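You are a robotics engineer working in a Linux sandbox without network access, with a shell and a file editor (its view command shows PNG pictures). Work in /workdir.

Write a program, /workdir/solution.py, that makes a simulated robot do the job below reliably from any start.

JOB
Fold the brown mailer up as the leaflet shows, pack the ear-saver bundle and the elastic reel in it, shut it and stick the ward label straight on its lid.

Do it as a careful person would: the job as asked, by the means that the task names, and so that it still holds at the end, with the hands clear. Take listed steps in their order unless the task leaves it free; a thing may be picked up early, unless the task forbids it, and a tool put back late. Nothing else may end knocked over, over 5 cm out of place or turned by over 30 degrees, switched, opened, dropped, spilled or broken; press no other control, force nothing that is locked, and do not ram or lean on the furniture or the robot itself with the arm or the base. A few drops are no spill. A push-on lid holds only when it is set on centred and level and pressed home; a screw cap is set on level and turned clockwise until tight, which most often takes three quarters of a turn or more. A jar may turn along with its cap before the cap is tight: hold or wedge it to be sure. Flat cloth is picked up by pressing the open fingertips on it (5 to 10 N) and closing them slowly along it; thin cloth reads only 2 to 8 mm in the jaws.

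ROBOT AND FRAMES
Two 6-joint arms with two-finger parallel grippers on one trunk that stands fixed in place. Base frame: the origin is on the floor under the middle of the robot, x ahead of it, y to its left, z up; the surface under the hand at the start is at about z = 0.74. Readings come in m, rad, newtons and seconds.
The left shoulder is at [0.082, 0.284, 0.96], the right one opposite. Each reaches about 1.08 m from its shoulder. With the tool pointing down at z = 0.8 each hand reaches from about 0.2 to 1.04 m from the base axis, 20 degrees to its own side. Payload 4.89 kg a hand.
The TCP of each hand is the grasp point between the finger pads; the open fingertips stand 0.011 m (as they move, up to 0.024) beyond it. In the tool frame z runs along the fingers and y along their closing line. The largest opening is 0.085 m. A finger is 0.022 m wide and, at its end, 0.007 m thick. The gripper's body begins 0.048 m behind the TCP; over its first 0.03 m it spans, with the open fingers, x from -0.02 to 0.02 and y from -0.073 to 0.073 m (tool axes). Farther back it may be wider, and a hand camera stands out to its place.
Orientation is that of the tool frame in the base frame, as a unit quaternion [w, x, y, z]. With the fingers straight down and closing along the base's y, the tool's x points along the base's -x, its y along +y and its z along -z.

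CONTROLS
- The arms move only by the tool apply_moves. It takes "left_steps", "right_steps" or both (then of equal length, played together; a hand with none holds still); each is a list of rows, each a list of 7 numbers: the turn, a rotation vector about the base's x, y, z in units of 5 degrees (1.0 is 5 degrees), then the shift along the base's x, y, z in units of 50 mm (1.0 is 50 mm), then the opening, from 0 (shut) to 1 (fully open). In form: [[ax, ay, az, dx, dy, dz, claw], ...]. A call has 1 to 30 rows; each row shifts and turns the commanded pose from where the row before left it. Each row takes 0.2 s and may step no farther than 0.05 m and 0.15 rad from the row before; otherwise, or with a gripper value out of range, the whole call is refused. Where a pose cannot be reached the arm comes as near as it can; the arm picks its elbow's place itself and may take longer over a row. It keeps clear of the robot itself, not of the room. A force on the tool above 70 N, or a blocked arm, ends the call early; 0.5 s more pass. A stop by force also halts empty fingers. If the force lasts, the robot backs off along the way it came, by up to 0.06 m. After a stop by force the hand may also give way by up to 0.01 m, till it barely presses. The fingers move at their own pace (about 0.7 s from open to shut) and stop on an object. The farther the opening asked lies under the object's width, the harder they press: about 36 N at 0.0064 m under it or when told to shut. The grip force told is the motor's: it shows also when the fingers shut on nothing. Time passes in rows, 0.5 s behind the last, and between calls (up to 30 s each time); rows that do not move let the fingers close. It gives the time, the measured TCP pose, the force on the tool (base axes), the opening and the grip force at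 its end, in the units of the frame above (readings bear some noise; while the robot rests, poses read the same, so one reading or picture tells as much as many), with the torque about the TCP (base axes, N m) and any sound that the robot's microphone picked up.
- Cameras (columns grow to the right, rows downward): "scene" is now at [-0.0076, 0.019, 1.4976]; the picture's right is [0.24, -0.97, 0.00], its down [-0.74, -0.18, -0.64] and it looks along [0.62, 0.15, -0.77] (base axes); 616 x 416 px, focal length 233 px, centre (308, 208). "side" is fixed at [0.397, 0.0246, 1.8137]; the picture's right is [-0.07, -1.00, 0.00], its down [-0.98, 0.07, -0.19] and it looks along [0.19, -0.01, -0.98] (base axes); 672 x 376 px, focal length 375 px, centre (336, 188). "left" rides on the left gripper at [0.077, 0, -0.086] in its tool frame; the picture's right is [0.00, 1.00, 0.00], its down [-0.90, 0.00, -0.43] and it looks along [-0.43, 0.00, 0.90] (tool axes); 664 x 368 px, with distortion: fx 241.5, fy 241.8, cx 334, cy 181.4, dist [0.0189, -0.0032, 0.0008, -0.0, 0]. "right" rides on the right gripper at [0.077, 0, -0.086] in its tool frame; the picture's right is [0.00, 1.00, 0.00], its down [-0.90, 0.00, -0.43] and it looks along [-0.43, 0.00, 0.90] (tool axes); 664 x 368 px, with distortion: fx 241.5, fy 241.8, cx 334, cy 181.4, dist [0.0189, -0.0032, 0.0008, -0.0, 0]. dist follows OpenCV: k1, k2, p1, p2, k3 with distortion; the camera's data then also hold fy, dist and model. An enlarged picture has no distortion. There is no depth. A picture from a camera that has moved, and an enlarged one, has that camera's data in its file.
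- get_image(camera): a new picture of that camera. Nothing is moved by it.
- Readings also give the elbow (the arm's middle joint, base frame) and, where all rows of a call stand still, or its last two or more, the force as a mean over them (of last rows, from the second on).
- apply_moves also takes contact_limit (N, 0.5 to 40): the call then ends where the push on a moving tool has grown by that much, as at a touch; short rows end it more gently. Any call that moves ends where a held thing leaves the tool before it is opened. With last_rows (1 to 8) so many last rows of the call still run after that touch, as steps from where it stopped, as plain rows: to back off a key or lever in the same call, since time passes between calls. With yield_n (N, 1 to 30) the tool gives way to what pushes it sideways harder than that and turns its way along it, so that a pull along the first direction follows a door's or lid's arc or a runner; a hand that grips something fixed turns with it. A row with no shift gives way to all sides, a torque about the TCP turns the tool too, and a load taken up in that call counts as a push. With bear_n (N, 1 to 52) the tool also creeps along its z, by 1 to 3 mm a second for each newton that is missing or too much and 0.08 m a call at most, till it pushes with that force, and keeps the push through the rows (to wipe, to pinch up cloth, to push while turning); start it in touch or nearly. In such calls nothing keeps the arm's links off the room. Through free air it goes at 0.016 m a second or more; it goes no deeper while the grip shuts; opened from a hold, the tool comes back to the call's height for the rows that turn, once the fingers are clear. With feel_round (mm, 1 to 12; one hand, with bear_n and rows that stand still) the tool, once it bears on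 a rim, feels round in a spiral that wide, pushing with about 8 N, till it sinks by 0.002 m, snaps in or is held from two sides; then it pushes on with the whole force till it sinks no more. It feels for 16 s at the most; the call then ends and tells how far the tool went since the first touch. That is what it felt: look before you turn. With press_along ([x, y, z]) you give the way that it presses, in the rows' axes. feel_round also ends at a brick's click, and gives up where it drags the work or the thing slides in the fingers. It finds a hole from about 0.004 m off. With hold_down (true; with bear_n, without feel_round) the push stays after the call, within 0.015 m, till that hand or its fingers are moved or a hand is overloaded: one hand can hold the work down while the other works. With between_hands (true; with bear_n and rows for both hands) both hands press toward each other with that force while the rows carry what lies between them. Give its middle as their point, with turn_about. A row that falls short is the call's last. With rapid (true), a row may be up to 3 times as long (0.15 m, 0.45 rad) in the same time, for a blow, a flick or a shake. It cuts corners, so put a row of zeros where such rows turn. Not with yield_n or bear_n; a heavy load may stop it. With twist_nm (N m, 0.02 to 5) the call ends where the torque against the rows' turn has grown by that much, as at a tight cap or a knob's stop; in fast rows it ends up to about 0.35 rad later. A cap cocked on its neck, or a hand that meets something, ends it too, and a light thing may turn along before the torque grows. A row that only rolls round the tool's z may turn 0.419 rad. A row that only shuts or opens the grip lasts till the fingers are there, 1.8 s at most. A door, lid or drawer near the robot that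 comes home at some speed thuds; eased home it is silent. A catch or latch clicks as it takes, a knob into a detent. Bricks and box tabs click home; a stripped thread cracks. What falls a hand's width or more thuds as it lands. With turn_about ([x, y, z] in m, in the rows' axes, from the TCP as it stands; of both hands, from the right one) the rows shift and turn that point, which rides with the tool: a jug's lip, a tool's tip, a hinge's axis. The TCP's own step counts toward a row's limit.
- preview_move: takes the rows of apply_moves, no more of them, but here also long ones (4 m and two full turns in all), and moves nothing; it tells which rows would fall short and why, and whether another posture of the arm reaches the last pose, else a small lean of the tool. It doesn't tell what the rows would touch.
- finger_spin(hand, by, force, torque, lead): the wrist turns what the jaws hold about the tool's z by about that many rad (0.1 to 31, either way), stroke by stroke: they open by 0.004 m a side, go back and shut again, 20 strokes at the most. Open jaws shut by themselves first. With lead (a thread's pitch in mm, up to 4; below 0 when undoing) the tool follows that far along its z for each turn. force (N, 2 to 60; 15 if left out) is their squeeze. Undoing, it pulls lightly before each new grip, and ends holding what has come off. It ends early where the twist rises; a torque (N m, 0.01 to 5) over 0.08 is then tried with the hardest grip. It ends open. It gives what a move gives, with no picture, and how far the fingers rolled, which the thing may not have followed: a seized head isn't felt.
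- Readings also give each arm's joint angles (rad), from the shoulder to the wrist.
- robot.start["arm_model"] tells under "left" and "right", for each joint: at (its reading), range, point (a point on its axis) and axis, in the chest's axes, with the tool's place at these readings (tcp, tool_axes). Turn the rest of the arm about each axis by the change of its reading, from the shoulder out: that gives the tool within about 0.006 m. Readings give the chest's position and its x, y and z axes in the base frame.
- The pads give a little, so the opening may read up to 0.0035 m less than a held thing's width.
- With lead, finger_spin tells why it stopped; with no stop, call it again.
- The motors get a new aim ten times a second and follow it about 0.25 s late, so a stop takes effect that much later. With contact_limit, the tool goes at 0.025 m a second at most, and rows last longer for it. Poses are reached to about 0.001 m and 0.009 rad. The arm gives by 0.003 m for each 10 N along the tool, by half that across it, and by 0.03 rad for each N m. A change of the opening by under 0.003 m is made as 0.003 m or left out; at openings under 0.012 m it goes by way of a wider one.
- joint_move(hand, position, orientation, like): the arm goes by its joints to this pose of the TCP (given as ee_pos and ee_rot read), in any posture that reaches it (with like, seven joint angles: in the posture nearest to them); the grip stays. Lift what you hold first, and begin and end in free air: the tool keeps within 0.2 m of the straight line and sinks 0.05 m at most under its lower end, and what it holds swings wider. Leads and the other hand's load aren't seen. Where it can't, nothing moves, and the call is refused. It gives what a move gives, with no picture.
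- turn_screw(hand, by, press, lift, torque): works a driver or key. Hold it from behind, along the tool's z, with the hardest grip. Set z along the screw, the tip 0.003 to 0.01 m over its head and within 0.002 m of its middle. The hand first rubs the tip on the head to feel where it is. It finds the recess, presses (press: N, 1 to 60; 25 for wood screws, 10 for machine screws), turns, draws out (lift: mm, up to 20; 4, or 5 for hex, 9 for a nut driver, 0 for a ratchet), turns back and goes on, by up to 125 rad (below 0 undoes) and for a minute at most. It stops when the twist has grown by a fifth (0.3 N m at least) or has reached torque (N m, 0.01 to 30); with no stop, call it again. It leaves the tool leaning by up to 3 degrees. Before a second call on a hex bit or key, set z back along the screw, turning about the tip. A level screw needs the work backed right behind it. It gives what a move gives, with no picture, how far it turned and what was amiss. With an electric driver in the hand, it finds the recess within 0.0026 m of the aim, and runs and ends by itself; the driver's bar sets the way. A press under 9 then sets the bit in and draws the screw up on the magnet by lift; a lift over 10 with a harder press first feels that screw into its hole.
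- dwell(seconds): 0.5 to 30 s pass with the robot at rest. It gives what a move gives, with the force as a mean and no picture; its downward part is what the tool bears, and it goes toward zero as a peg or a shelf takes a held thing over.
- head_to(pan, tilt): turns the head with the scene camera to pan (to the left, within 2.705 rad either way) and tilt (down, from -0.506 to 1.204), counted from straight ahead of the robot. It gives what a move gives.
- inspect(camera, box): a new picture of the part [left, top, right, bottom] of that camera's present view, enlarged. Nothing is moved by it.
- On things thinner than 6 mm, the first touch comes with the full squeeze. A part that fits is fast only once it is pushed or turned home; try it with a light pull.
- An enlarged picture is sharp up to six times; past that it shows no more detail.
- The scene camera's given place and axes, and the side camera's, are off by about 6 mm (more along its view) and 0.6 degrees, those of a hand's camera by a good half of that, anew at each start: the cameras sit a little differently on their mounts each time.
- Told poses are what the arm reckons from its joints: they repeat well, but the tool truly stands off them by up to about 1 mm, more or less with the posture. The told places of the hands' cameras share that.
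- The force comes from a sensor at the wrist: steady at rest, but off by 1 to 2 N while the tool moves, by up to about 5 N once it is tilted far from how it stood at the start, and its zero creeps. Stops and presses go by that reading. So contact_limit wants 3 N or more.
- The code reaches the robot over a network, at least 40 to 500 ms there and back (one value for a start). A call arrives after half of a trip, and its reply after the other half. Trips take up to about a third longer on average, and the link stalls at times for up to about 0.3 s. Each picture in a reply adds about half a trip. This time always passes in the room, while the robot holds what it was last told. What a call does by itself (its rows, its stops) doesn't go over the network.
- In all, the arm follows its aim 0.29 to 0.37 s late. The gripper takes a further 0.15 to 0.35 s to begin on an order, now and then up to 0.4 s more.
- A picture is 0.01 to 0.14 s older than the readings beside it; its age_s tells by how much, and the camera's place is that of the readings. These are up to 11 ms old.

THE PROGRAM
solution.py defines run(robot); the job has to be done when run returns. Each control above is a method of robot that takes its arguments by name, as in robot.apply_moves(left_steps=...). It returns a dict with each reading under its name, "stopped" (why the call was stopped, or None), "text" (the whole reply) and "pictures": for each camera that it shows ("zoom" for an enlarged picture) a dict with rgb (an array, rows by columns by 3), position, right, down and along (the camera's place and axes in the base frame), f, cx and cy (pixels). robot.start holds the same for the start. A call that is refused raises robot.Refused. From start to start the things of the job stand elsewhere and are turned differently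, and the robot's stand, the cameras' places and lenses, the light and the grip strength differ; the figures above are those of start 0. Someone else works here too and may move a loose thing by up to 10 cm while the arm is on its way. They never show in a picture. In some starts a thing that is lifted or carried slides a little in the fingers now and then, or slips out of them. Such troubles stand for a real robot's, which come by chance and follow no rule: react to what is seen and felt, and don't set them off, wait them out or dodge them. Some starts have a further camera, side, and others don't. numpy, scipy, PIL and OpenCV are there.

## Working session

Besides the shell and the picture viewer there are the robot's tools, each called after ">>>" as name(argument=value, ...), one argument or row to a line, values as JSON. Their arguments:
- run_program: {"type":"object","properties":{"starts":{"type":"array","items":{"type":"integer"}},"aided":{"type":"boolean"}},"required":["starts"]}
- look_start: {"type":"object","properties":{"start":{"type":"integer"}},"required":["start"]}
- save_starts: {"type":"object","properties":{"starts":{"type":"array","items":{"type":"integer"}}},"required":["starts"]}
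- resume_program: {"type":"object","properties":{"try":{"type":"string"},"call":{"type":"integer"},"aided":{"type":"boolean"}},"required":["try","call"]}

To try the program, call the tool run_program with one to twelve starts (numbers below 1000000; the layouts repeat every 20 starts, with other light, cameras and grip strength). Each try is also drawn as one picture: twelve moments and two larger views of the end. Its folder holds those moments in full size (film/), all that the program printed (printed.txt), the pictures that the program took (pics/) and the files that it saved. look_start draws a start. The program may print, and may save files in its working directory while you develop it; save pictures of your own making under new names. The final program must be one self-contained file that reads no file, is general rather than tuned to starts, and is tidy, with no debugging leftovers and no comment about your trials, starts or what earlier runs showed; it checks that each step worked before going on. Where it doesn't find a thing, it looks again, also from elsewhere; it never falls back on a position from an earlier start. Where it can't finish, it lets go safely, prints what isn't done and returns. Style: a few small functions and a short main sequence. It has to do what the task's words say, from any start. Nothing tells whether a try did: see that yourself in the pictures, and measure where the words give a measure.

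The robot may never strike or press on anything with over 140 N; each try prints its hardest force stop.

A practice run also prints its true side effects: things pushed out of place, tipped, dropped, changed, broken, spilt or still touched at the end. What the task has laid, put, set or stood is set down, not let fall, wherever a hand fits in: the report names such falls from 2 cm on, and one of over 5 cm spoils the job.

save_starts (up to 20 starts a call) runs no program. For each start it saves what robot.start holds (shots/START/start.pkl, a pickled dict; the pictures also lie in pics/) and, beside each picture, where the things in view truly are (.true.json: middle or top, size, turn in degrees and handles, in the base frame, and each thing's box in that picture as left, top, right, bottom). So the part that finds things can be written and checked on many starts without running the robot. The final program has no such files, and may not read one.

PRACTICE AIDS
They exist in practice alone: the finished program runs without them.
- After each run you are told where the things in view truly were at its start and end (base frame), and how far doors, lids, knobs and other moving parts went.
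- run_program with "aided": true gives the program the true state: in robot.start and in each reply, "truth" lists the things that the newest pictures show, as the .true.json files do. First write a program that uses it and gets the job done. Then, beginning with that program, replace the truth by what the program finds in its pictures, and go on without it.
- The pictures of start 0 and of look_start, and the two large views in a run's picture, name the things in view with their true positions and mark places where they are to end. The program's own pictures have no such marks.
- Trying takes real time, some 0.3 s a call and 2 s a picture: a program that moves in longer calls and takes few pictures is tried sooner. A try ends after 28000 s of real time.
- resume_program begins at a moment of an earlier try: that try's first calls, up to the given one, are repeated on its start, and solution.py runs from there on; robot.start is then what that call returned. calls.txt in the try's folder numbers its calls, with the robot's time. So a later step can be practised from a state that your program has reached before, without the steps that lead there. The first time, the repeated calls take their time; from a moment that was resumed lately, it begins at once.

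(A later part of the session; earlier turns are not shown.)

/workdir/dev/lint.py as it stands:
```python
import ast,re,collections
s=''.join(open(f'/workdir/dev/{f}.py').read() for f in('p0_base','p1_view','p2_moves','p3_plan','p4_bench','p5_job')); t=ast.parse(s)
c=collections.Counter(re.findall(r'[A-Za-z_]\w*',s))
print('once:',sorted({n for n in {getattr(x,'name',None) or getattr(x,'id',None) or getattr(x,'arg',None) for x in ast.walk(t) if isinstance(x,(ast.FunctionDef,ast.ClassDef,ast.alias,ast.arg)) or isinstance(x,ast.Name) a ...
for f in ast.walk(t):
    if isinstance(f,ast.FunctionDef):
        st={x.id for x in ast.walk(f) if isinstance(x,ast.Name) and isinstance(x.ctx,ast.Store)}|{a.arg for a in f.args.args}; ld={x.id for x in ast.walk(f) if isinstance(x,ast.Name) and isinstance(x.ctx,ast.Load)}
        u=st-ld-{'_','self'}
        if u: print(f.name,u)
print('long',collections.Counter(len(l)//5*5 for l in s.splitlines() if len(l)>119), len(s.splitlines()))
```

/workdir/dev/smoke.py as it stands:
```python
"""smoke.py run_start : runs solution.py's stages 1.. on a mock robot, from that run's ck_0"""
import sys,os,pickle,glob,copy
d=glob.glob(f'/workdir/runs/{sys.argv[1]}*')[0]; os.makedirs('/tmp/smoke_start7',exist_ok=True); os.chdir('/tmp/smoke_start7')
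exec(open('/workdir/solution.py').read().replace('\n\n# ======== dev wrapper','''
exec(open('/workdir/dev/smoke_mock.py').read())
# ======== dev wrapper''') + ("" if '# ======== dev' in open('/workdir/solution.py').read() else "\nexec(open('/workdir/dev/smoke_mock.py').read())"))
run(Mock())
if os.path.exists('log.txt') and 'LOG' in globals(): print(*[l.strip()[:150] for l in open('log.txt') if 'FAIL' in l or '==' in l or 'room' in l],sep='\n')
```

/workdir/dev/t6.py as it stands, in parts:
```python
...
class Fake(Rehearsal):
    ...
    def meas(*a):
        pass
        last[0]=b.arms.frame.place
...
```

>>> run_program(
  starts=[1031,1033,1011,1005,1007,1008],
  aided=true,
)

```text
start 1031: the program ran to its end; ended at 465 s after 146 calls; force stops 0; side effects: none; picture: runs/077_start1031/film.png
truly, at the start (base frame, m): brown mailer middle [0.409, -0.354, 0.741], turned -150.0 degrees; ear-saver bundle middle [0.382, -0.084, 0.749], turned -46.0 degrees; brown mailer inside top [0.411, -0.357, 0.743], turned -150.0 degrees; elastic reel middle [0.52, -0.039, 0.749], turned -13.0 degrees; ward label middle [0.295, -0.737, 0.815], turned -57.0 degrees; brown mailer lid middle [0.496, -0.505, 0.741], turned to -0.0 degrees (shut 90.0, open 0.0); brown mailer back wall middle [0.453, -0.43, 0.741], turned to -0.0 degrees (shut 90.0, open 0.0); brown mailer right lid wing middle [0.396, -0.563, 0.741], turned to 0.0 degrees (shut 90.0, open 0.0); brown mailer right back ear middle [0.344, -0.491, 0.741], turned to 0.0 degrees (shut 90.0, open 0.0); brown mailer tuck flap middle [0.537, -0.577, 0.741], turned to -0.0 degrees (shut 90.0, open 0.0); brown mailer left lid wing middle [0.596, -0.448, 0.741], turned to 0.0 degrees (shut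 90.0, open 0.0); brown mailer left back ear middle [0.561, -0.367, 0.741], turned to 0.0 degrees (shut 90.0, open 0.0); brown mailer left inner wall middle [0.586, -0.253, 0.741], turned to 0.0 degrees (shut 90.0, open 0.0); small stock carton middle [0.83, -0.06, 0.785], turned -90.0 degrees; brown mailer left front ear middle [0.475, -0.217, 0.741], turned to -0.0 degrees (shut 90.0, open 0.0); brown mailer right outer wall middle [0.292, -0.421, 0.741], turned to -0.0 degrees (shut 90.0, open 0.0)
truly, at the end (base frame, m): brown mailer middle [0.391, -0.19, 0.741], turned -98.0 degrees; ear-saver bundle middle [0.562, -0.664, 0.749], turned 30.0 degrees; brown mailer inside top [0.395, -0.191, 0.743], turned -98.0 degrees; elastic reel middle [0.417, -0.641, 0.749], turned 169.0 degrees; ward label middle [0.295, -0.737, 0.815], turned -57.0 degrees; brown mailer right lid wing middle [0.419, -0.31, 0.859], turned to 0.7 degrees (shut 90.0, open 0.0); brown mailer left lid wing middle [0.45, -0.082, 0.859], turned to 0.1 degrees (shut 90.0, open 0.0); brown mailer left front ear middle [0.338, -0.057, 0.768], turned to -0.1 degrees (shut 90.0, open 0.0); brown mailer right front ear middle [0.305, -0.305, 0.768], turned to -0.3 degrees (shut 90.0, open 0.0); brown mailer tuck flap middle [0.426, -0.195, 0.941], turned to 0.1 degrees (shut 90.0, open 0.0); brown mailer right inner wall middle [0.364, -0.393, 0.742], turned to 0.0 degrees (shut 90.0, open 0.0); brown mailer left inner wall middle [0.418, 0.012, 0.742], turned to 0.8 degrees (shut 90.0, open 0.0); brown mailer right wall top middle [0.368, -0.359, 0.742], turned to 0.0 degrees (shut 90.0, open 0.0); brown mailer left wall top middle [0.413, -0.022, 0.742], turned to -0.8 degrees (shut 90.0, open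 0.0); brown mailer right outer wall middle [0.373, -0.324, 0.742], turned to 0.0 degrees (shut 90.0, open 0.0); brown mailer left outer wall middle [0.409, -0.057, 0.742], turned to 0.1 degrees (shut 90.0, open 0.0)
truly, parts that move: brown mailer lid turns from 90 (shut) to 0 (open) degrees: -0 at the start, -0.5 to 1.3 on the way, 0.1 at the end; brown mailer back wall turns from 90 (shut) to 0 (open) degrees: -0 at the start, -0.1 to 157.7 on the way, 96 at the end; brown mailer right lid wing turns from 90 (shut) to 0 (open) degrees: 0 at the start, 0 to 0.7 on the way, 0.7 at the end; brown mailer right back ear turns from 90 (shut) to 0 (open) degrees: 0 at the start, -62.7 to 0.5 on the way, -34.9 at the end; brown mailer tuck flap turns from 90 (shut) to 0 (open) degrees: -0 at the start, -0 to 0.2 on the way, 0.1 at the end; brown mailer left lid wing turns from 90 (shut) to 0 (open) degrees: 0 at the start, 0 to 0.3 on the way, 0.1 at the end; brown mailer left back ear turns from 90 (shut) to 0 (open) degrees: 0 at the start, -63.9 to 0.6 on the way, -35.6 at the end; brown mailer left inner wall turns from 90 (shut) to 0 (open) degrees: 0 at the start, 0 to 1 on the way, 0.8 at the end

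start 1033: the program ran to its end; ended at 512 s after 132 calls; force stops 0; side effects: none; picture: runs/077_start1033/film.png
truly, at the start (base frame, m): brown mailer middle [0.359, -0.42, 0.741], turned -101.0 degrees; ear-saver bundle middle [0.278, -0.131, 0.749], turned 75.0 degrees; brown mailer inside top [0.363, -0.421, 0.743], turned -101.0 degrees; elastic reel middle [0.436, -0.109, 0.749], turned -175.0 degrees; ward label middle [0.363, -0.816, 0.815], turned -101.0 degrees; brown mailer right back ear middle [0.421, -0.559, 0.741], turned to 0.0 degrees (shut 90.0, open 0.0); brown mailer right lid wing middle [0.509, -0.566, 0.741], turned to 0.0 degrees (shut 90.0, open 0.0); brown mailer back wall middle [0.445, -0.436, 0.741], turned to -0.0 degrees (shut 90.0, open 0.0); brown mailer lid middle [0.53, -0.452, 0.741], turned to -0.0 degrees (shut 90.0, open 0.0); brown mailer right outer wall middle [0.334, -0.553, 0.741], turned to -0.0 degrees (shut 90.0, open 0.0); brown mailer right wall top middle [0.327, -0.587, 0.741], turned to 0.0 degrees (shut 90.0, open 0.0); brown mailer tuck flap middle [0.612, -0.468, 0.741], turned to -0.0 degrees (shut 90.0, open 0.0); brown mailer right inner wall middle [0.321, -0.62, 0.741], turned to 0.0 degrees (shut 90.0, open 0.0); brown mailer left lid wing middle [0.552, -0.339, 0.741], turned to 0.0 degrees (shut 90.0, open 0.0); brown mailer right front ear middle [0.25, -0.527, 0.741], turned to -0.0 degrees (shut 90.0, open 0.0); brown mailer left back ear middle [0.467, -0.313, 0.741], turned to 0.0 degrees (shut 90.0, open 0.0)
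truly, at the end (base frame, m): brown mailer middle [0.402, -0.202, 0.741], turned -103.0 degrees; ear-saver bundle middle [0.494, -0.652, 0.749], turned 180.0 degrees; brown mailer inside top [0.406, -0.203, 0.743], turned -103.0 degrees; elastic reel middle [0.638, -0.612, 0.749], turned 156.0 degrees; ward label middle [0.363, -0.816, 0.815], turned -101.0 degrees; brown mailer right lid wing middle [0.422, -0.325, 0.859], turned to 0.6 degrees (shut 90.0, open 0.0); brown mailer left lid wing middle [0.472, -0.1, 0.859], turned to 0.1 degrees (shut 90.0, open 0.0); brown mailer left front ear middle [0.36, -0.065, 0.768], turned to 0.0 degrees (shut 90.0, open 0.0); brown mailer right front ear middle [0.306, -0.309, 0.768], turned to -0.3 degrees (shut 90.0, open 0.0); brown mailer tuck flap middle [0.439, -0.21, 0.941], turned to -0.0 degrees (shut 90.0, open 0.0); brown mailer right inner wall middle [0.358, -0.401, 0.742], turned to 0.0 degrees (shut 90.0, open 0.0); brown mailer left inner wall middle [0.446, -0.003, 0.742], turned to -0.6 degrees (shut 90.0, open 0.0); brown mailer right wall top middle [0.365, -0.368, 0.742], turned to 0.0 degrees (shut 90.0, open 0.0); brown mailer left wall top middle [0.439, -0.036, 0.742], turned to -0.5 degrees (shut 90.0, open 0.0); brown mailer right outer wall middle [0.373, -0.334, 0.742], turned to 0.2 degrees (shut 90.0, open 0.0); brown mailer left outer wall middle [0.431, -0.07, 0.742], turned to 0.4 degrees (shut 90.0, open 0.0)
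truly, parts that move: brown mailer right back ear turns from 90 (shut) to 0 (open) degrees: 0 at the start, -63.7 to 0.3 on the way, -35.5 at the end; brown mailer right lid wing turns from 90 (shut) to 0 (open) degrees: 0 at the start, -0.1 to 0.7 on the way, 0.6 at the end; brown mailer back wall turns from 90 (shut) to 0 (open) degrees: -0 at the start, -0.1 to 157.6 on the way, 96.2 at the end; brown mailer lid turns from 90 (shut) to 0 (open) degrees: -0 at the start, -0.1 to 1.6 on the way, 0.1 at the end; brown mailer right outer wall turns from 90 (shut) to 0 (open) degrees: -0 at the start, -0 to 0.8 on the way, 0.2 at the end; brown mailer right wall top turns from 90 (shut) to 0 (open) degrees: 0 at the start, 0 to 0 on the way, 0 at the end; brown mailer tuck flap turns from 90 (shut) to 0 (open) degrees: -0 at the start, -0 to -0 on the way, -0 at the end; brown mailer right inner wall turns from 90 (shut) to 0 (open) degrees: 0 at the start, 0 to 0 on the way, 0 at the end

start 1011: the program ran to its end; ended at 366 s after 113 calls; force stops 0; side effects: none; picture: runs/077_start1011/film.png
truly, at the start (base frame, m): brown mailer middle [0.409, -0.354, 0.741], turned -150.0 degrees; ear-saver bundle middle [0.382, -0.084, 0.749], turned -46.0 degrees; brown mailer inside top [0.411, -0.357, 0.743], turned -150.0 degrees; elastic reel middle [0.52, -0.038, 0.749], turned -13.0 degrees; ward label middle [0.295, -0.737, 0.815], turned -57.0 degrees; brown mailer tuck flap middle [0.537, -0.577, 0.741], turned to -0.0 degrees (shut 90.0, open 0.0); label feeder middle [0.335, -0.711, 0.777], turned -57.0 degrees; brown mailer right lid wing middle [0.396, -0.563, 0.741], turned to 0.0 degrees (shut 90.0, open 0.0); brown mailer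 lid middle [0.496, -0.505, 0.741], turned to -0.0 degrees (shut 90.0, open 0.0); brown mailer right back ear middle [0.344, -0.491, 0.741], turned to 0.0 degrees (shut 90.0, open 0.0); brown mailer back wall middle [0.453, -0.43, 0.741], turned to -0.0 degrees (shut 90.0, open 0.0); brown mailer left lid wing middle [0.596, -0.448, 0.741], turned to 0.0 degrees (shut 90.0, open 0.0); brown mailer left front ear middle [0.475, -0.217, 0.741], turned to -0.0 degrees (shut 90.0, open 0.0); brown mailer left back ear middle [0.561, -0.367, 0.741], turned to 0.0 degrees (shut 90.0, open 0.0); brown mailer right outer wall middle [0.292, -0.421, 0.741], turned to -0.0 degrees (shut 90.0, open 0.0); brown mailer left wall top middle [0.557, -0.27, 0.741], turned to 0.0 degrees (shut 90.0, open 0.0)
truly, at the end (base frame, m): brown mailer middle [0.391, -0.2, 0.741], turned -98.0 degrees; ear-saver bundle middle [0.582, -0.642, 0.749], turned 30.0 degrees; brown mailer inside top [0.395, -0.2, 0.743], turned -98.0 degrees; elastic reel middle [0.416, -0.639, 0.749], turned 165.0 degrees; ward label middle [0.295, -0.737, 0.815], turned -57.0 degrees; brown mailer right lid wing middle [0.418, -0.32, 0.859], turned to 0.6 degrees (shut 90.0, open 0.0); brown mailer left lid wing middle [0.451, -0.092, 0.859], turned to 0.1 degrees (shut 90.0, open 0.0); brown mailer left front ear middle [0.339, -0.066, 0.768], turned to -0.0 degrees (shut 90.0, open 0.0); brown mailer right front ear middle [0.303, -0.313, 0.768], turned to -0.3 degrees (shut 90.0, open 0.0); brown mailer tuck flap middle [0.426, -0.205, 0.941], turned to 0.2 degrees (shut 90.0, open 0.0); brown mailer right inner wall middle [0.362, -0.402, 0.742], turned to 0.0 degrees (shut 90.0, open 0.0); brown mailer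 left inner wall middle [0.42, 0.002, 0.742], turned to 0.7 degrees (shut 90.0, open 0.0); brown mailer right wall top middle [0.367, -0.368, 0.742], turned to 0.1 degrees (shut 90.0, open 0.0); brown mailer left wall top middle [0.416, -0.032, 0.742], turned to -0.8 degrees (shut 90.0, open 0.0); brown mailer right outer wall middle [0.372, -0.333, 0.742], turned to 0.4 degrees (shut 90.0, open 0.0); brown mailer left outer wall middle [0.411, -0.066, 0.742], turned to 0.1 degrees (shut 90.0, open 0.0)
truly, parts that move: brown mailer tuck flap turns from 90 (shut) to 0 (open) degrees: -0 at the start, -0 to 0.3 on the way, 0.2 at the end; brown mailer right lid wing turns from 90 (shut) to 0 (open) degrees: 0 at the start, -0.1 to 0.7 on the way, 0.6 at the end; brown mailer lid turns from 90 (shut) to 0 (open) degrees: -0 at the start, -0.4 to 1.5 on the way, 0.1 at the end; brown mailer right back ear turns from 90 (shut) to 0 (open) degrees: 0 at the start, -63.8 to 0.4 on the way, -35.6 at the end; brown mailer back wall turns from 90 (shut) to 0 (open) degrees: -0 at the start, -0.1 to 157.8 on the way, 96.1 at the end; brown mailer left lid wing turns from 90 (shut) to 0 (open) degrees: 0 at the start, 0 to 0.3 on the way, 0.1 at the end; brown mailer left front ear turns from 90 (shut) to 0 (open) degrees: -0 at the start, -0 to 0.1 on the way, -0 at the end; brown mailer left back ear turns from 90 (shut) to 0 (open) degrees: 0 at the start, -64.3 to 0.7 on the way, -35.9 at the end

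start 1005: the program ran to its end; ended at 245 s after 85 calls; force stops 0; side effects: none; picture: runs/077_start1005/film.png
truly, at the start (base frame, m): brown mailer middle [0.598, -0.018, 0.741], turned -62.0 degrees; ear-saver bundle middle [0.405, 0.177, 0.749], turned -76.0 degrees; brown mailer inside top [0.602, -0.016, 0.743], turned -62.0 degrees; elastic reel middle [0.499, 0.27, 0.749], turned 144.0 degrees; ward label middle [0.895, -0.205, 0.815], turned -66.0 degrees; brown mailer right front ear middle [0.581, -0.169, 0.741], turned to -0.0 degrees (shut 90.0, open 0.0); brown mailer right wall top middle [0.678, -0.168, 0.741], turned to 0.0 degrees (shut 90.0, open 0.0); brown mailer right inner wall middle [0.694, -0.198, 0.741], turned to 0.0 degrees (shut 90.0, open 0.0); brown mailer right outer wall middle [0.662, -0.137, 0.741], turned to -0.0 degrees (shut 90.0, open 0.0); brown mailer left lid wing middle [0.699, 0.166, 0.741], turned to 0.0 degrees (shut 90.0, open 0.0); brown mailer left back ear middle [0.616, 0.133, 0.741], turned to 0.0 degrees (shut 90.0, open 0.0); brown mailer right back ear middle [0.734, -0.088, 0.741], turned to 0.0 degrees (shut 90.0, open 0.0); brown mailer front wall middle [0.521, -0.06, 0.741], turned to 0.0 degrees (shut 90.0, open 0.0); brown mailer left inner wall middle [0.502, 0.162, 0.741], turned to 0.0 degrees (shut 90.0, open 0.0); brown mailer left wall top middle [0.519, 0.132, 0.741], turned to 0.0 degrees (shut 90.0, open 0.0); brown mailer left outer wall middle [0.535, 0.101, 0.741], turned to -0.0 degrees (shut 90.0, open 0.0)
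truly, at the end (base frame, m): brown mailer middle [0.578, -0.007, 0.741], turned -98.0 degrees; ear-saver bundle middle [0.405, 0.177, 0.749], turned -76.0 degrees; brown mailer inside top [0.582, -0.007, 0.743], turned -98.0 degrees; elastic reel middle [0.499, 0.27, 0.749], turned 144.0 degrees; ward label middle [0.895, -0.205, 0.815], turned -66.0 degrees; brown mailer right lid wing middle [0.606, -0.127, 0.859], turned to 0.6 degrees (shut 90.0, open 0.0); brown mailer left lid wing middle [0.638, 0.101, 0.859], turned to 0.1 degrees (shut 90.0, open 0.0); brown mailer right front ear middle [0.491, -0.121, 0.768], turned to -1.2 degrees (shut 90.0, open 0.0); brown mailer left front ear middle [0.525, 0.127, 0.768], turned to -1.2 degrees (shut 90.0, open 0.0); brown mailer tuck flap middle [0.614, -0.012, 0.941], turned to -0.0 degrees (shut 90.0, open 0.0); brown mailer right inner wall middle [0.55, -0.209, 0.742], turned to 0.0 degrees (shut 90.0, open 0.0); brown mailer right wall top middle [0.555, -0.175, 0.742], turned to 0.1 degrees (shut 90.0, open 0.0); brown mailer left inner wall middle [0.606, 0.195, 0.742], turned to 0.7 degrees (shut 90.0, open 0.0); brown mailer left wall top middle [0.601, 0.162, 0.742], turned to -0.7 degrees (shut 90.0, open 0.0); brown mailer right outer wall middle [0.56, -0.14, 0.742], turned to 0.0 degrees (shut 90.0, open 0.0); brown mailer right back ear middle [0.629, -0.135, 0.773], turned to -35.0 degrees (shut 90.0, open 0.0)
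truly, parts that move: brown mailer right front ear turns from 90 (shut) to 0 (open) degrees: -0 at the start, -1.3 to -0 on the way, -1.2 at the end; brown mailer right wall top turns from 90 (shut) to 0 (open) degrees: 0 at the start, 0 to 0.1 on the way, 0.1 at the end; brown mailer right inner wall turns from 90 (shut) to 0 (open) degrees: 0 at the start, 0 to 0 on the way, 0 at the end; brown mailer right outer wall turns from 90 (shut) to 0 (open) degrees: -0 at the start, -0 to 1 on the way, 0 at the end; brown mailer left lid wing turns from 90 (shut) to 0 (open) degrees: 0 at the start, 0 to 0.1 on the way, 0.1 at the end; brown mailer left back ear turns from 90 (shut) to 0 (open) degrees: 0 at the start, -64 to 0.9 on the way, -35.6 at the end; brown mailer right back ear turns from 90 (shut) to 0 (open) degrees: 0 at the start, -63.1 to 0.3 on the way, -35 at the end; brown mailer front wall turns from 90 (shut) to 0 (open) degrees: 0 at the start, -0.4 to 135.3 on the way, 63 at the end

start 1007: the program ran to its end; ended at 268 s after 84 calls; force stops 0; side effects: none; picture: runs/077_start1007/film.png
truly, at the start (base frame, m): brown mailer middle [0.704, -0.059, 0.741], turned 20.0 degrees; ear-saver bundle middle [0.41, 0.151, 0.749], turned -7.0 degrees; brown mailer inside top [0.703, -0.055, 0.743], turned 20.0 degrees; elastic reel middle [0.704, 0.297, 0.749], turned -171.0 degrees; ward label middle [0.916, -0.299, 0.815], turned -39.0 degrees; brown mailer left front ear middle [0.616, -0.182, 0.741], turned to -0.0 degrees (shut 90.0, open 0.0); brown mailer tuck flap middle [0.618, 0.183, 0.741], turned to -0.0 degrees (shut 90.0, open 0.0); brown mailer left outer wall middle [0.577, -0.104, 0.741], turned to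 -0.0 degrees (shut 90.0, open 0.0); brown mailer front wall middle [0.734, -0.142, 0.741], turned to 0.0 degrees (shut 90.0, open 0.0); brown mailer left wall top middle [0.544, -0.116, 0.741], turned to -0.0 degrees (shut 90.0, open 0.0); brown mailer left inner wall middle [0.512, -0.127, 0.741], turned to -0.0 degrees (shut 90.0, open 0.0); brown mailer lid middle [0.646, 0.105, 0.741], turned to -0.0 degrees (shut 90.0, open 0.0); brown mailer left back ear middle [0.558, -0.019, 0.741], turned to 0.0 degrees (shut 90.0, open 0.0); brown mailer right lid wing middle [0.754, 0.145, 0.741], turned to 0.0 degrees (shut 90.0, open 0.0); brown mailer back wall middle [0.675, 0.024, 0.741], turned to -0.0 degrees (shut 90.0, open 0.0); brown mailer left lid wing middle [0.537, 0.067, 0.741], turned to 0.0 degrees (shut 90.0, open 0.0)
truly, at the end (base frame, m): brown mailer middle [0.683, -0.041, 0.741], turned -57.0 degrees; ear-saver bundle middle [0.41, 0.151, 0.749], turned -7.0 degrees; brown mailer inside top [0.686, -0.039, 0.743], turned -57.0 degrees; elastic reel middle [0.704, 0.297, 0.749], turned -171.0 degrees; ward label middle [0.916, -0.299, 0.815], turned -39.0 degrees; brown mailer left lid wing middle [0.657, 0.08, 0.859], turned to 0.6 degrees (shut 90.0, open 0.0); brown mailer right lid wing middle [0.784, -0.113, 0.859], turned to 0.3 degrees (shut 90.0, open 0.0); brown mailer right front ear middle [0.693, -0.184, 0.768], turned to -0.3 degrees (shut 90.0, open 0.0); brown mailer left front ear middle [0.555, 0.025, 0.768], turned to -0.3 degrees (shut 90.0, open 0.0); brown mailer tuck flap middle [0.713, -0.021, 0.941], turned to 0.2 degrees (shut 90.0, open 0.0); brown mailer left inner wall middle [0.571, 0.13, 0.742], turned to 0.0 degrees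 (shut 90.0, open 0.0); brown mailer right inner wall middle [0.795, -0.212, 0.742], turned to 0.6 degrees (shut 90.0, open 0.0); brown mailer left wall top middle [0.59, 0.101, 0.742], turned to 0.5 degrees (shut 90.0, open 0.0); brown mailer right wall top middle [0.776, -0.183, 0.742], turned to -0.7 degrees (shut 90.0, open 0.0); brown mailer left outer wall middle [0.609, 0.072, 0.742], turned to 0.0 degrees (shut 90.0, open 0.0); brown mailer left back ear middle [0.674, 0.097, 0.773], turned to -35.2 degrees (shut 90.0, open 0.0)
truly, parts that move: brown mailer left front ear turns from 90 (shut) to 0 (open) degrees: -0 at the start, -0.4 to 0.1 on the way, -0.3 at the end; brown mailer tuck flap turns from 90 (shut) to 0 (open) degrees: -0 at the start, -0 to 0.2 on the way, 0.2 at the end; brown mailer left outer wall turns from 90 (shut) to 0 (open) degrees: -0 at the start, -0.1 to 0.8 on the way, 0 at the end; brown mailer front wall turns from 90 (shut) to 0 (open) degrees: 0 at the start, 0 to 134.3 on the way, 62.8 at the end; brown mailer left wall top turns from 90 (shut) to 0 (open) degrees: -0 at the start, -0 to 0.6 on the way, 0.5 at the end; brown mailer left inner wall turns from 90 (shut) to 0 (open) degrees: -0 at the start, -0 to -0 on the way, 0 at the end; brown mailer lid turns from 90 (shut) to 0 (open) degrees: -0 at the start, -0.3 to 1.4 on the way, 0.2 at the end; brown mailer left back ear turns from 90 (shut) to 0 (open) degrees: 0 at the start, -63.3 to 0.3 on the way, -35.2 at the end

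start 1008: the program ran to its end; ended at 234 s after 74 calls; force stops 0; side effects: none; picture: runs/077_start1008/film.png
truly, at the start (base frame, m): brown mailer middle [0.658, -0.007, 0.741], turned -36.0 degrees; ear-saver bundle middle [0.498, 0.345, 0.749], turned 109.0 degrees; brown mailer inside top [0.661, -0.004, 0.743], turned -36.0 degrees; elastic reel middle [0.743, 0.418, 0.749], turned 103.0 degrees; ward label middle [0.892, -0.279, 0.815], turned -8.0 degrees; brown mailer left lid wing middle [0.669, 0.202, 0.741], turned to 0.0 degrees (shut 90.0, open 0.0); brown mailer front wall middle [0.606, -0.077, 0.741], turned to -0.0 degrees (shut 90.0, open 0.0); brown mailer left back ear middle [0.609, 0.137, 0.741], turned to 0.0 degrees (shut 90.0, open 0.0); brown mailer right front ear middle [0.707, -0.151, 0.741], turned to -0.0 degrees (shut 90.0, open 0.0); brown mailer left front ear middle [0.506, -0.002, 0.741], turned to -0.0 degrees (shut 90.0, open 0.0); brown mailer left inner wall middle [0.494, 0.114, 0.741], turned to 0.0 degrees (shut 90.0, open 0.0); brown mailer left wall top middle [0.521, 0.094, 0.741], turned to 0.0 degrees (shut 90.0, open 0.0); brown mailer lid middle [0.762, 0.134, 0.741], turned to -0.0 degrees (shut 90.0, open 0.0); brown mailer tuck flap middle [0.811, 0.2, 0.741], turned to -0.0 degrees (shut 90.0, open 0.0); brown mailer left outer wall middle [0.55, 0.073, 0.741], turned to -0.0 degrees (shut 90.0, open 0.0); brown mailer right outer wall middle [0.767, -0.087, 0.741], turned to -0.0 degrees (shut 90.0, open 0.0)
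truly, at the end (base frame, m): brown mailer middle [0.626, 0.089, 0.741], turned -84.0 degrees; ear-saver bundle middle [0.498, 0.345, 0.749], turned 109.0 degrees; brown mailer inside top [0.63, 0.09, 0.743], turned -84.0 degrees; elastic reel middle [0.743, 0.418, 0.749], turned 103.0 degrees; ward label middle [0.892, -0.279, 0.815], turned -8.0 degrees; brown mailer right lid wing middle [0.681, -0.021, 0.859], turned to 0.5 degrees (shut 90.0, open 0.0); brown mailer left lid wing middle [0.658, 0.208, 0.859], turned to 0.1 degrees (shut 90.0, open 0.0); brown mailer right front ear middle [0.569, -0.042, 0.768], turned to -1.1 degrees (shut 90.0, open 0.0); brown mailer left front ear middle [0.543, 0.206, 0.768], turned to -1.1 degrees (shut 90.0, open 0.0); brown mailer tuck flap middle [0.661, 0.093, 0.941], turned to -0.0 degrees (shut 90.0, open 0.0); brown mailer right inner wall middle [0.647, -0.114, 0.742], turned to 0.0 degrees (shut 90.0, open 0.0); brown mailer right wall top middle [0.644, -0.08, 0.742], turned to 0.3 degrees (shut 90.0, open 0.0); brown mailer left inner wall middle [0.606, 0.292, 0.742], turned to 0.8 degrees (shut 90.0, open 0.0); brown mailer left wall top middle [0.609, 0.258, 0.742], turned to -0.8 degrees (shut 90.0, open 0.0); brown mailer right outer wall middle [0.64, -0.045, 0.742], turned to 0.0 degrees (shut 90.0, open 0.0); brown mailer right back ear middle [0.706, -0.024, 0.773], turned to -35.7 degrees (shut 90.0, open 0.0)
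truly, parts that move: brown mailer left lid wing turns from 90 (shut) to 0 (open) degrees: 0 at the start, 0 to 0.1 on the way, 0.1 at the end; brown mailer front wall turns from 90 (shut) to 0 (open) degrees: -0 at the start, -0.3 to 135.9 on the way, 62.6 at the end; brown mailer left back ear turns from 90 (shut) to 0 (open) degrees: 0 at the start, -64.4 to 0.8 on the way, -36 at the end; brown mailer right front ear turns from 90 (shut) to 0 (open) degrees: -0 at the start, -2.1 to -0 on the way, -1.1 at the end; brown mailer left front ear turns from 90 (shut) to 0 (open) degrees: -0 at the start, -2.1 to -0 on the way, -1.1 at the end; brown mailer left inner wall turns from 90 (shut) to 0 (open) degrees: 0 at the start, 0 to 1.1 on the way, 0.8 at the end; brown mailer left wall top turns from 90 (shut) to 0 (open) degrees: 0 at the start, -1 to 0.7 on the way, -0.8 at the end; brown mailer lid turns from 90 (shut) to 0 (open) degrees: -0 at the start, -0.6 to 1.7 on the way, 0.1 at the end
```

```bash
cd /workdir; dev/lq 77; grep -c "meas.*\[.*\] *[a-z]" runs/077_*/log.txt; for d in runs/077_*; do echo $d; sed -n '/ cal /,$p' $d/log.txt | grep meas | cut -c1-110; done
```

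```text
077_start1005 |0:7 d  [581 -6 264] -1 Rroom9 |1:85
077_start1007 |0:7 
  #10 meas [698 -59 20] q0.62 err[-6.1 2.1 -0.3] d 
  #17 meas [687 -62 -5] q0.59 err[-6.6 3.5 0.5] 
  #20 meas [686 -67 -6] q0.56 err[-7.2 -2.1 0.3] d 
  #27 meas [690 -55 -30] q0.53 err[-7.1 2.5 0.1] 
  #30 meas [689 -62 -30] q0.70 err[-4.6 -3.3 0.1] d  [681 -39 -59] 1 Lroom8,Rroom5 |1:84
077_start1008 |0:7 d 
  #17 meas [658 31 295] q0.72 err[-5.5 -3.2 0.0] d  [625 95 277] -1 Rfar10 |1:74
077_start1011 |0:7 
  #22 carried bundle [581 -642 210] 
  #37 carried reel [419 -638 30] d d d  [392 -200 263] -1 Rnear14 |1:113
077_start1031 |0:7 
  #22 carried bundle [562 -663 210] 
  #36 carried reel [420 -639 30] d d d d  [392 -190 264] -1 |1:146
077_start1033 |0:7 
  #22 carried bundle [495 -653 0] 
  #25 find reel [-318 17 -256]err[4.6 -1.8 -0.0] 
  #27 find reel [-318 18 -261]err[4.9 -1.3 -0.0] 
  #37 carried reel [633 -612 180] d d 
  #57 meas [342 -274 265] q0.69 err[4.7 -2.0 0.4] 
  #60 meas [342 -274 265] q0.66 err[4.8 -2.0 0.5] d 
  #70 meas [383 -233 257] q0.66 err[4.6 -1.5 0.8] d 
  #77 meas [399 -181 273] q0.66 err[4.6 -2.3 0.6] 
  #80 meas [399 -181 272] q0.75 err[4.7 -2.1 0.3] d  [402 -209 259] -1 sup3 |1:132
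runs/077_start1005/log.txt:5
runs/077_start1007/log.txt:8
runs/077_start1008/log.txt:6
runs/077_start1011/log.txt:8
runs/077_start1031/log.txt:11
runs/077_start1033/log.txt:12
runs/077_start1005
#48 meas [582 -5 263] q0.93 err[-0.6 -1.3 -0.4] [7 2] bw=2 fw=7
#72 meas [582 -7 263] q0.85 err[-0.8 -0.5 0.0] [69 18] bw=18 fw=69
#84 meas [577 -7 262] q0.77 err[-0.4 -0.6 0.1] [64 96 0] rbe=-35
runs/077_start1007
#71 meas [687 -38 -58] q0.84 err[-0.0 -0.5 -0.1] [68 19] bw=20 fw=68
#83 meas [683 -41 -57] q0.87 err[-0.0 -0.4 0.1] [63 97 -1] lbe=-35
runs/077_start1008
#61 meas [628 92 276] q0.91 err[-2.6 -0.6 0.4] [69 20] bw=20 fw=69
#73 meas [626 90 276] q0.80 err[-1.3 -0.2 -0.2] [63 96 1] rbe=-36
runs/077_start1011
#100 meas [394 -200 262] q0.87 err[-1.3 -0.2 0.5] [67 20] bw=20 fw=68
#112 meas [391 -199 262] q0.86 err[-0.7 0.1 -0.1] [62 97 -2] 
runs/077_start1031
#109 meas [393 -190 263] q0.90 err[-0.8 0.7 -0.5] [-0 0] 
#133 meas [393 -191 263] q0.88 err[-0.4 -0.2 -0.3] [68 20] bw=20 fw=69
#145 meas [391 -191 262] q0.87 err[0.5 -0.0 0.4] [63 98 -2] 
runs/077_start1033
#119 meas [405 -203 258] q0.83 err[-1.2 -1.6 -0.7] [68 20] bw=20 fw=68
#131 meas [402 -203 257] q0.81 err[0.6 -0.2 0.5] [63 97 -2] 
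```

```bash
cd /workdir; dev/mkf; python dev/lint.py; timeout 400 python dev/smoke.py 074_start1006 2>&1 | tail -12; cp solution.py dev/final_v2.py; ls runs | grep -c start20[0-9][0-9]
```

```text
once: ['numpy', 'run']
force {'hand'}
settle {'hand'}
wait {'seconds'}
long Counter({120: 3}) 1896
Done: survey.
Done: folding front and back wall.
Done: folding the side walls.
Done: packing.
Done: shutting the lid.
Done: sticking the label on.
The mailer is folded, packed, shut and labelled.
0
```

>>> run_program(
  starts=[2000,2001,2002,2003,2004,2005,2006,2007,2008,2009,2010,2011],
)

```text
start 2000: the program ran to its end; ended at 926 s after 319 calls; force stops 0; side effects: none; picture: runs/078_start2000/film.png
truly, at the start (base frame, m): brown mailer middle [0.655, 0.12, 0.741], turned 78.0 degrees; ear-saver bundle middle [0.432, 0.421, 0.749], turned 24.0 degrees; brown mailer inside top [0.652, 0.12, 0.743], turned 78.0 degrees; elastic reel middle [0.528, 0.384, 0.749], turned -62.0 degrees; ward label middle [0.84, -0.185, 0.815], turned -45.0 degrees; brown mailer right lid wing middle [0.509, 0.269, 0.741], turned to 0.0 degrees (shut 90.0, open 0.0); brown mailer left back ear middle [0.544, 0.016, 0.741], turned to 0.0 degrees (shut 90.0, open 0.0); brown mailer left wall top middle [0.619, -0.046, 0.741], turned to 0.0 degrees (shut 90.0, open 0.0); brown mailer left inner wall middle [0.612, -0.08, 0.741], turned to 0.0 degrees (shut 90.0, open 0.0); brown mailer right back ear middle [0.597, 0.26, 0.741], turned to 0.0 degrees (shut 90.0, open 0.0); brown mailer left outer wall middle [0.627, -0.012, 0.741], turned to -0.0 degrees (shut 90.0, open 0.0); brown mailer left lid wing middle [0.46, 0.044, 0.741], turned to 0.0 degrees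 (shut 90.0, open 0.0); brown mailer right inner wall middle [0.699, 0.319, 0.741], turned to 0.0 degrees (shut 90.0, open 0.0); brown mailer right wall top middle [0.692, 0.285, 0.741], turned to 0.0 degrees (shut 90.0, open 0.0); brown mailer left front ear middle [0.714, -0.021, 0.741], turned to -0.0 degrees (shut 90.0, open 0.0); brown mailer right outer wall middle [0.684, 0.251, 0.741], turned to -0.0 degrees (shut 90.0, open 0.0)
truly, at the end (base frame, m): brown mailer middle [0.593, 0.005, 0.741], turned -85.0 degrees; ear-saver bundle middle [0.566, 0.004, 0.752], turned -85.0 degrees; brown mailer inside top [0.597, 0.006, 0.743], turned -85.0 degrees; elastic reel middle [0.611, 0.007, 0.752], turned -90.0 degrees; ward label middle [0.591, -0.016, 0.804], turned -86.0 degrees; brown mailer left wall top middle [0.584, 0.105, 0.804], turned to 92.1 degrees (shut 90.0, open 0.0); brown mailer right wall top middle [0.602, -0.095, 0.804], turned to 93.9 degrees (shut 90.0, open 0.0); brown mailer left front ear middle [0.552, 0.102, 0.772], turned to 89.5 degrees (shut 90.0, open 0.0); brown mailer right front ear middle [0.57, -0.097, 0.772], turned to 89.5 degrees (shut 90.0, open 0.0); brown mailer left outer wall middle [0.584, 0.108, 0.773], turned to 89.6 degrees (shut 90.0, open 0.0); brown mailer right outer wall middle [0.602, -0.098, 0.773], turned to 89.6 degrees (shut 90.0, open 0.0); brown mailer left lid wing middle [0.586, 0.092, 0.78], turned to 103.2 degrees (shut 90.0, open 0.0); brown mailer left inner wall middle [0.584, 0.101, 0.773], turned to 87.2 degrees (shut 90.0, open 0.0); brown mailer right lid wing middle [0.602, -0.081, 0.78], turned to 103.2 degrees (shut 90.0, open 0.0); brown mailer right inner wall middle [0.602, -0.091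, 0.773], turned to 85.5 degrees (shut 90.0, open 0.0); brown mailer left back ear middle [0.615, 0.108, 0.771], turned to 89.5 degrees (shut 90.0, open 0.0)
truly, parts that move: brown mailer right lid wing turns from 90 (shut) to 0 (open) degrees: 0 at the start, 0 to 172 on the way, 103.2 at the end; brown mailer left back ear turns from 90 (shut) to 0 (open) degrees: 0 at the start, -63.3 to 153.3 on the way, 89.5 at the end; brown mailer left wall top turns from 90 (shut) to 0 (open) degrees: 0 at the start, 0 to 98.8 on the way, 92.1 at the end; brown mailer left inner wall turns from 90 (shut) to 0 (open) degrees: 0 at the start, 0 to 103.5 on the way, 87.2 at the end; brown mailer right back ear turns from 90 (shut) to 0 (open) degrees: 0 at the start, -62.8 to 156 on the way, 89.5 at the end; brown mailer left outer wall turns from 90 (shut) to 0 (open) degrees: -0 at the start, -0 to 90.5 on the way, 89.6 at the end; brown mailer left lid wing turns from 90 (shut) to 0 (open) degrees: 0 at the start, -0.2 to 172 on the way, 103.2 at the end; brown mailer right inner wall turns from 90 (shut) to 0 (open) degrees: 0 at the start, 0 to 108.5 on the way, 85.5 at the end
Done: finding the things.
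Done: folding front and back wall.
Done: folding the side walls.
Done: packing.
Done: shutting the lid.
Done: sticking the label on.
The mailer is folded, packed, shut and labelled.

start 2001: the program ran to its end; ended at 681 s after 280 calls; force stops 0; side effects: none; picture: runs/078_start2001/film.png
truly, at the start (base frame, m): brown mailer middle [0.606, -0.133, 0.741], turned -45.0 degrees; ear-saver bundle middle [0.463, 0.136, 0.749], turned -53.0 degrees; brown mailer inside top [0.609, -0.13, 0.743], turned -45.0 degrees; elastic reel middle [0.637, 0.224, 0.749], turned 166.0 degrees; ward label middle [0.874, -0.199, 0.815], turned -75.0 degrees; brown mailer right front ear middle [0.633, -0.283, 0.741], turned to -0.0 degrees (shut 90.0, open 0.0); brown mailer front wall middle [0.544, -0.195, 0.741], turned to 0.0 degrees (shut 90.0, open 0.0); brown mailer left lid wing middle [0.649, 0.072, 0.741], turned to 0.0 degrees (shut 90.0, open 0.0); brown mailer right outer wall middle [0.702, -0.229, 0.741], turned to -0.0 degrees (shut 90.0, open 0.0); brown mailer left inner wall middle [0.463, 0.012, 0.741], turned to 0.0 degrees (shut 90.0, open 0.0); brown mailer left back ear middle [0.58, 0.016, 0.741], turned to 0.0 degrees (shut 90.0, open 0.0); brown mailer right wall top middle [0.726, -0.254, 0.741], turned to 0.0 degrees (shut 90.0, open 0.0); brown mailer left front ear middle [0.457, -0.106, 0.741], turned to -0.0 degrees (shut 90.0, open 0.0); brown mailer left wall top middle [0.487, -0.013, 0.741], turned to 0.0 degrees (shut 90.0, open 0.0); brown mailer right inner wall middle [0.75, -0.278, 0.741], turned to 0.0 degrees (shut 90.0, open 0.0); small stock carton middle [0.735, 0.438, 0.785], turned -45.0 degrees
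truly, at the end (base frame, m): brown mailer middle [0.681, -0.113, 0.741], turned -75.0 degrees; ear-saver bundle middle [0.653, -0.118, 0.752], turned -74.0 degrees; brown mailer inside top [0.684, -0.112, 0.743], turned -75.0 degrees; elastic reel middle [0.698, -0.108, 0.752], turned 179.0 degrees; ward label middle [0.683, -0.132, 0.804], turned -75.0 degrees; brown mailer right wall top middle [0.707, -0.21, 0.805], turned to 89.7 degrees (shut 90.0, open 0.0); brown mailer left wall top middle [0.654, -0.016, 0.804], turned to 92.3 degrees (shut 90.0, open 0.0); brown mailer right front ear middle [0.676, -0.218, 0.772], turned to 89.5 degrees (shut 90.0, open 0.0); brown mailer left front ear middle [0.624, -0.025, 0.772], turned to 89.5 degrees (shut 90.0, open 0.0); brown mailer right outer wall middle [0.708, -0.213, 0.773], turned to 89.6 degrees (shut 90.0, open 0.0); brown mailer left outer wall middle [0.653, -0.013, 0.773], turned to 89.6 degrees (shut 90.0, open 0.0); brown mailer right lid wing middle [0.704, -0.196, 0.78], turned to 103.2 degrees (shut 90.0, open 0.0); brown mailer right inner wall middle [0.706, -0.206, 0.774], turned to 89.7 degrees (shut 90.0, open 0.0); brown mailer left lid wing middle [0.659, -0.029, 0.78], turned to 103.2 degrees (shut 90.0, open 0.0); brown mailer left inner wall middle [0.655, -0.02, 0.773], turned to 87.0 degrees (shut 90.0, open 0.0); brown mailer right back ear middle [0.737, -0.201, 0.771], turned to 89.5 degrees (shut 90.0, open 0.0)
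truly, parts that move: brown mailer right front ear turns from 90 (shut) to 0 (open) degrees: -0 at the start, -0 to 162.6 on the way, 89.5 at the end; brown mailer front wall turns from 90 (shut) to 0 (open) degrees: 0 at the start, -0.4 to 132.8 on the way, 89.4 at the end; brown mailer left lid wing turns from 90 (shut) to 0 (open) degrees: 0 at the start, 0 to 172 on the way, 103.2 at the end; brown mailer right outer wall turns from 90 (shut) to 0 (open) degrees: -0 at the start, -0 to 90.4 on the way, 89.6 at the end; brown mailer left inner wall turns from 90 (shut) to 0 (open) degrees: 0 at the start, -0.1 to 100.2 on the way, 87 at the end; brown mailer left back ear turns from 90 (shut) to 0 (open) degrees: 0 at the start, -61.8 to 151.1 on the way, 89.5 at the end; brown mailer right wall top turns from 90 (shut) to 0 (open) degrees: 0 at the start, -0.8 to 98.8 on the way, 89.7 at the end; brown mailer left front ear turns from 90 (shut) to 0 (open) degrees: -0 at the start, -0.1 to 159.6 on the way, 89.5 at the end
Done: finding the things.
Done: folding front and back wall.
Done: folding the side walls.
Done: packing.
Done: shutting the lid.
Done: sticking the label on.
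The mailer is folded, packed, shut and labelled.

start 2002: the program ran to its end; ended at 672 s after 264 calls; force stops 0; side effects: none; picture: runs/078_start2002/film.png
truly, at the start (base frame, m): brown mailer middle [0.617, -0.036, 0.741], turned 25.0 degrees; ear-saver bundle middle [0.781, 0.238, 0.749], turned 101.0 degrees; brown mailer inside top [0.616, -0.032, 0.743], turned 25.0 degrees; elastic reel middle [0.634, 0.296, 0.749], turned -39.0 degrees; ward label middle [0.732, -0.345, 0.815], turned -116.0 degrees; brown mailer front wall middle [0.654, -0.116, 0.741], turned to 0.0 degrees (shut 90.0, open 0.0); brown mailer left front ear middle [0.54, -0.167, 0.741], turned to -0.0 degrees (shut 90.0, open 0.0); label feeder middle [0.776, -0.366, 0.777], turned -116.0 degrees; brown mailer right front ear middle [0.767, -0.063, 0.741], turned to -0.0 degrees (shut 90.0, open 0.0); brown mailer tuck flap middle [0.51, 0.198, 0.741], turned to -0.0 degrees (shut 90.0, open 0.0); brown mailer left outer wall middle [0.495, -0.092, 0.741], turned to -0.0 degrees (shut 90.0, open 0.0); brown mailer right lid wing middle [0.649, 0.171, 0.741], turned to 0.0 degrees (shut 90.0, open 0.0); brown mailer left wall top middle [0.463, -0.107, 0.741], turned to -0.0 degrees (shut 90.0, open 0.0); brown mailer lid middle [0.545, 0.123, 0.741], turned to -0.0 degrees (shut 90.0, open 0.0); brown mailer right outer wall middle [0.74, 0.02, 0.741], turned to -0.0 degrees (shut 90.0, open 0.0); brown mailer left inner wall middle [0.432, -0.121, 0.741], turned to -0.0 degrees (shut 90.0, open 0.0)
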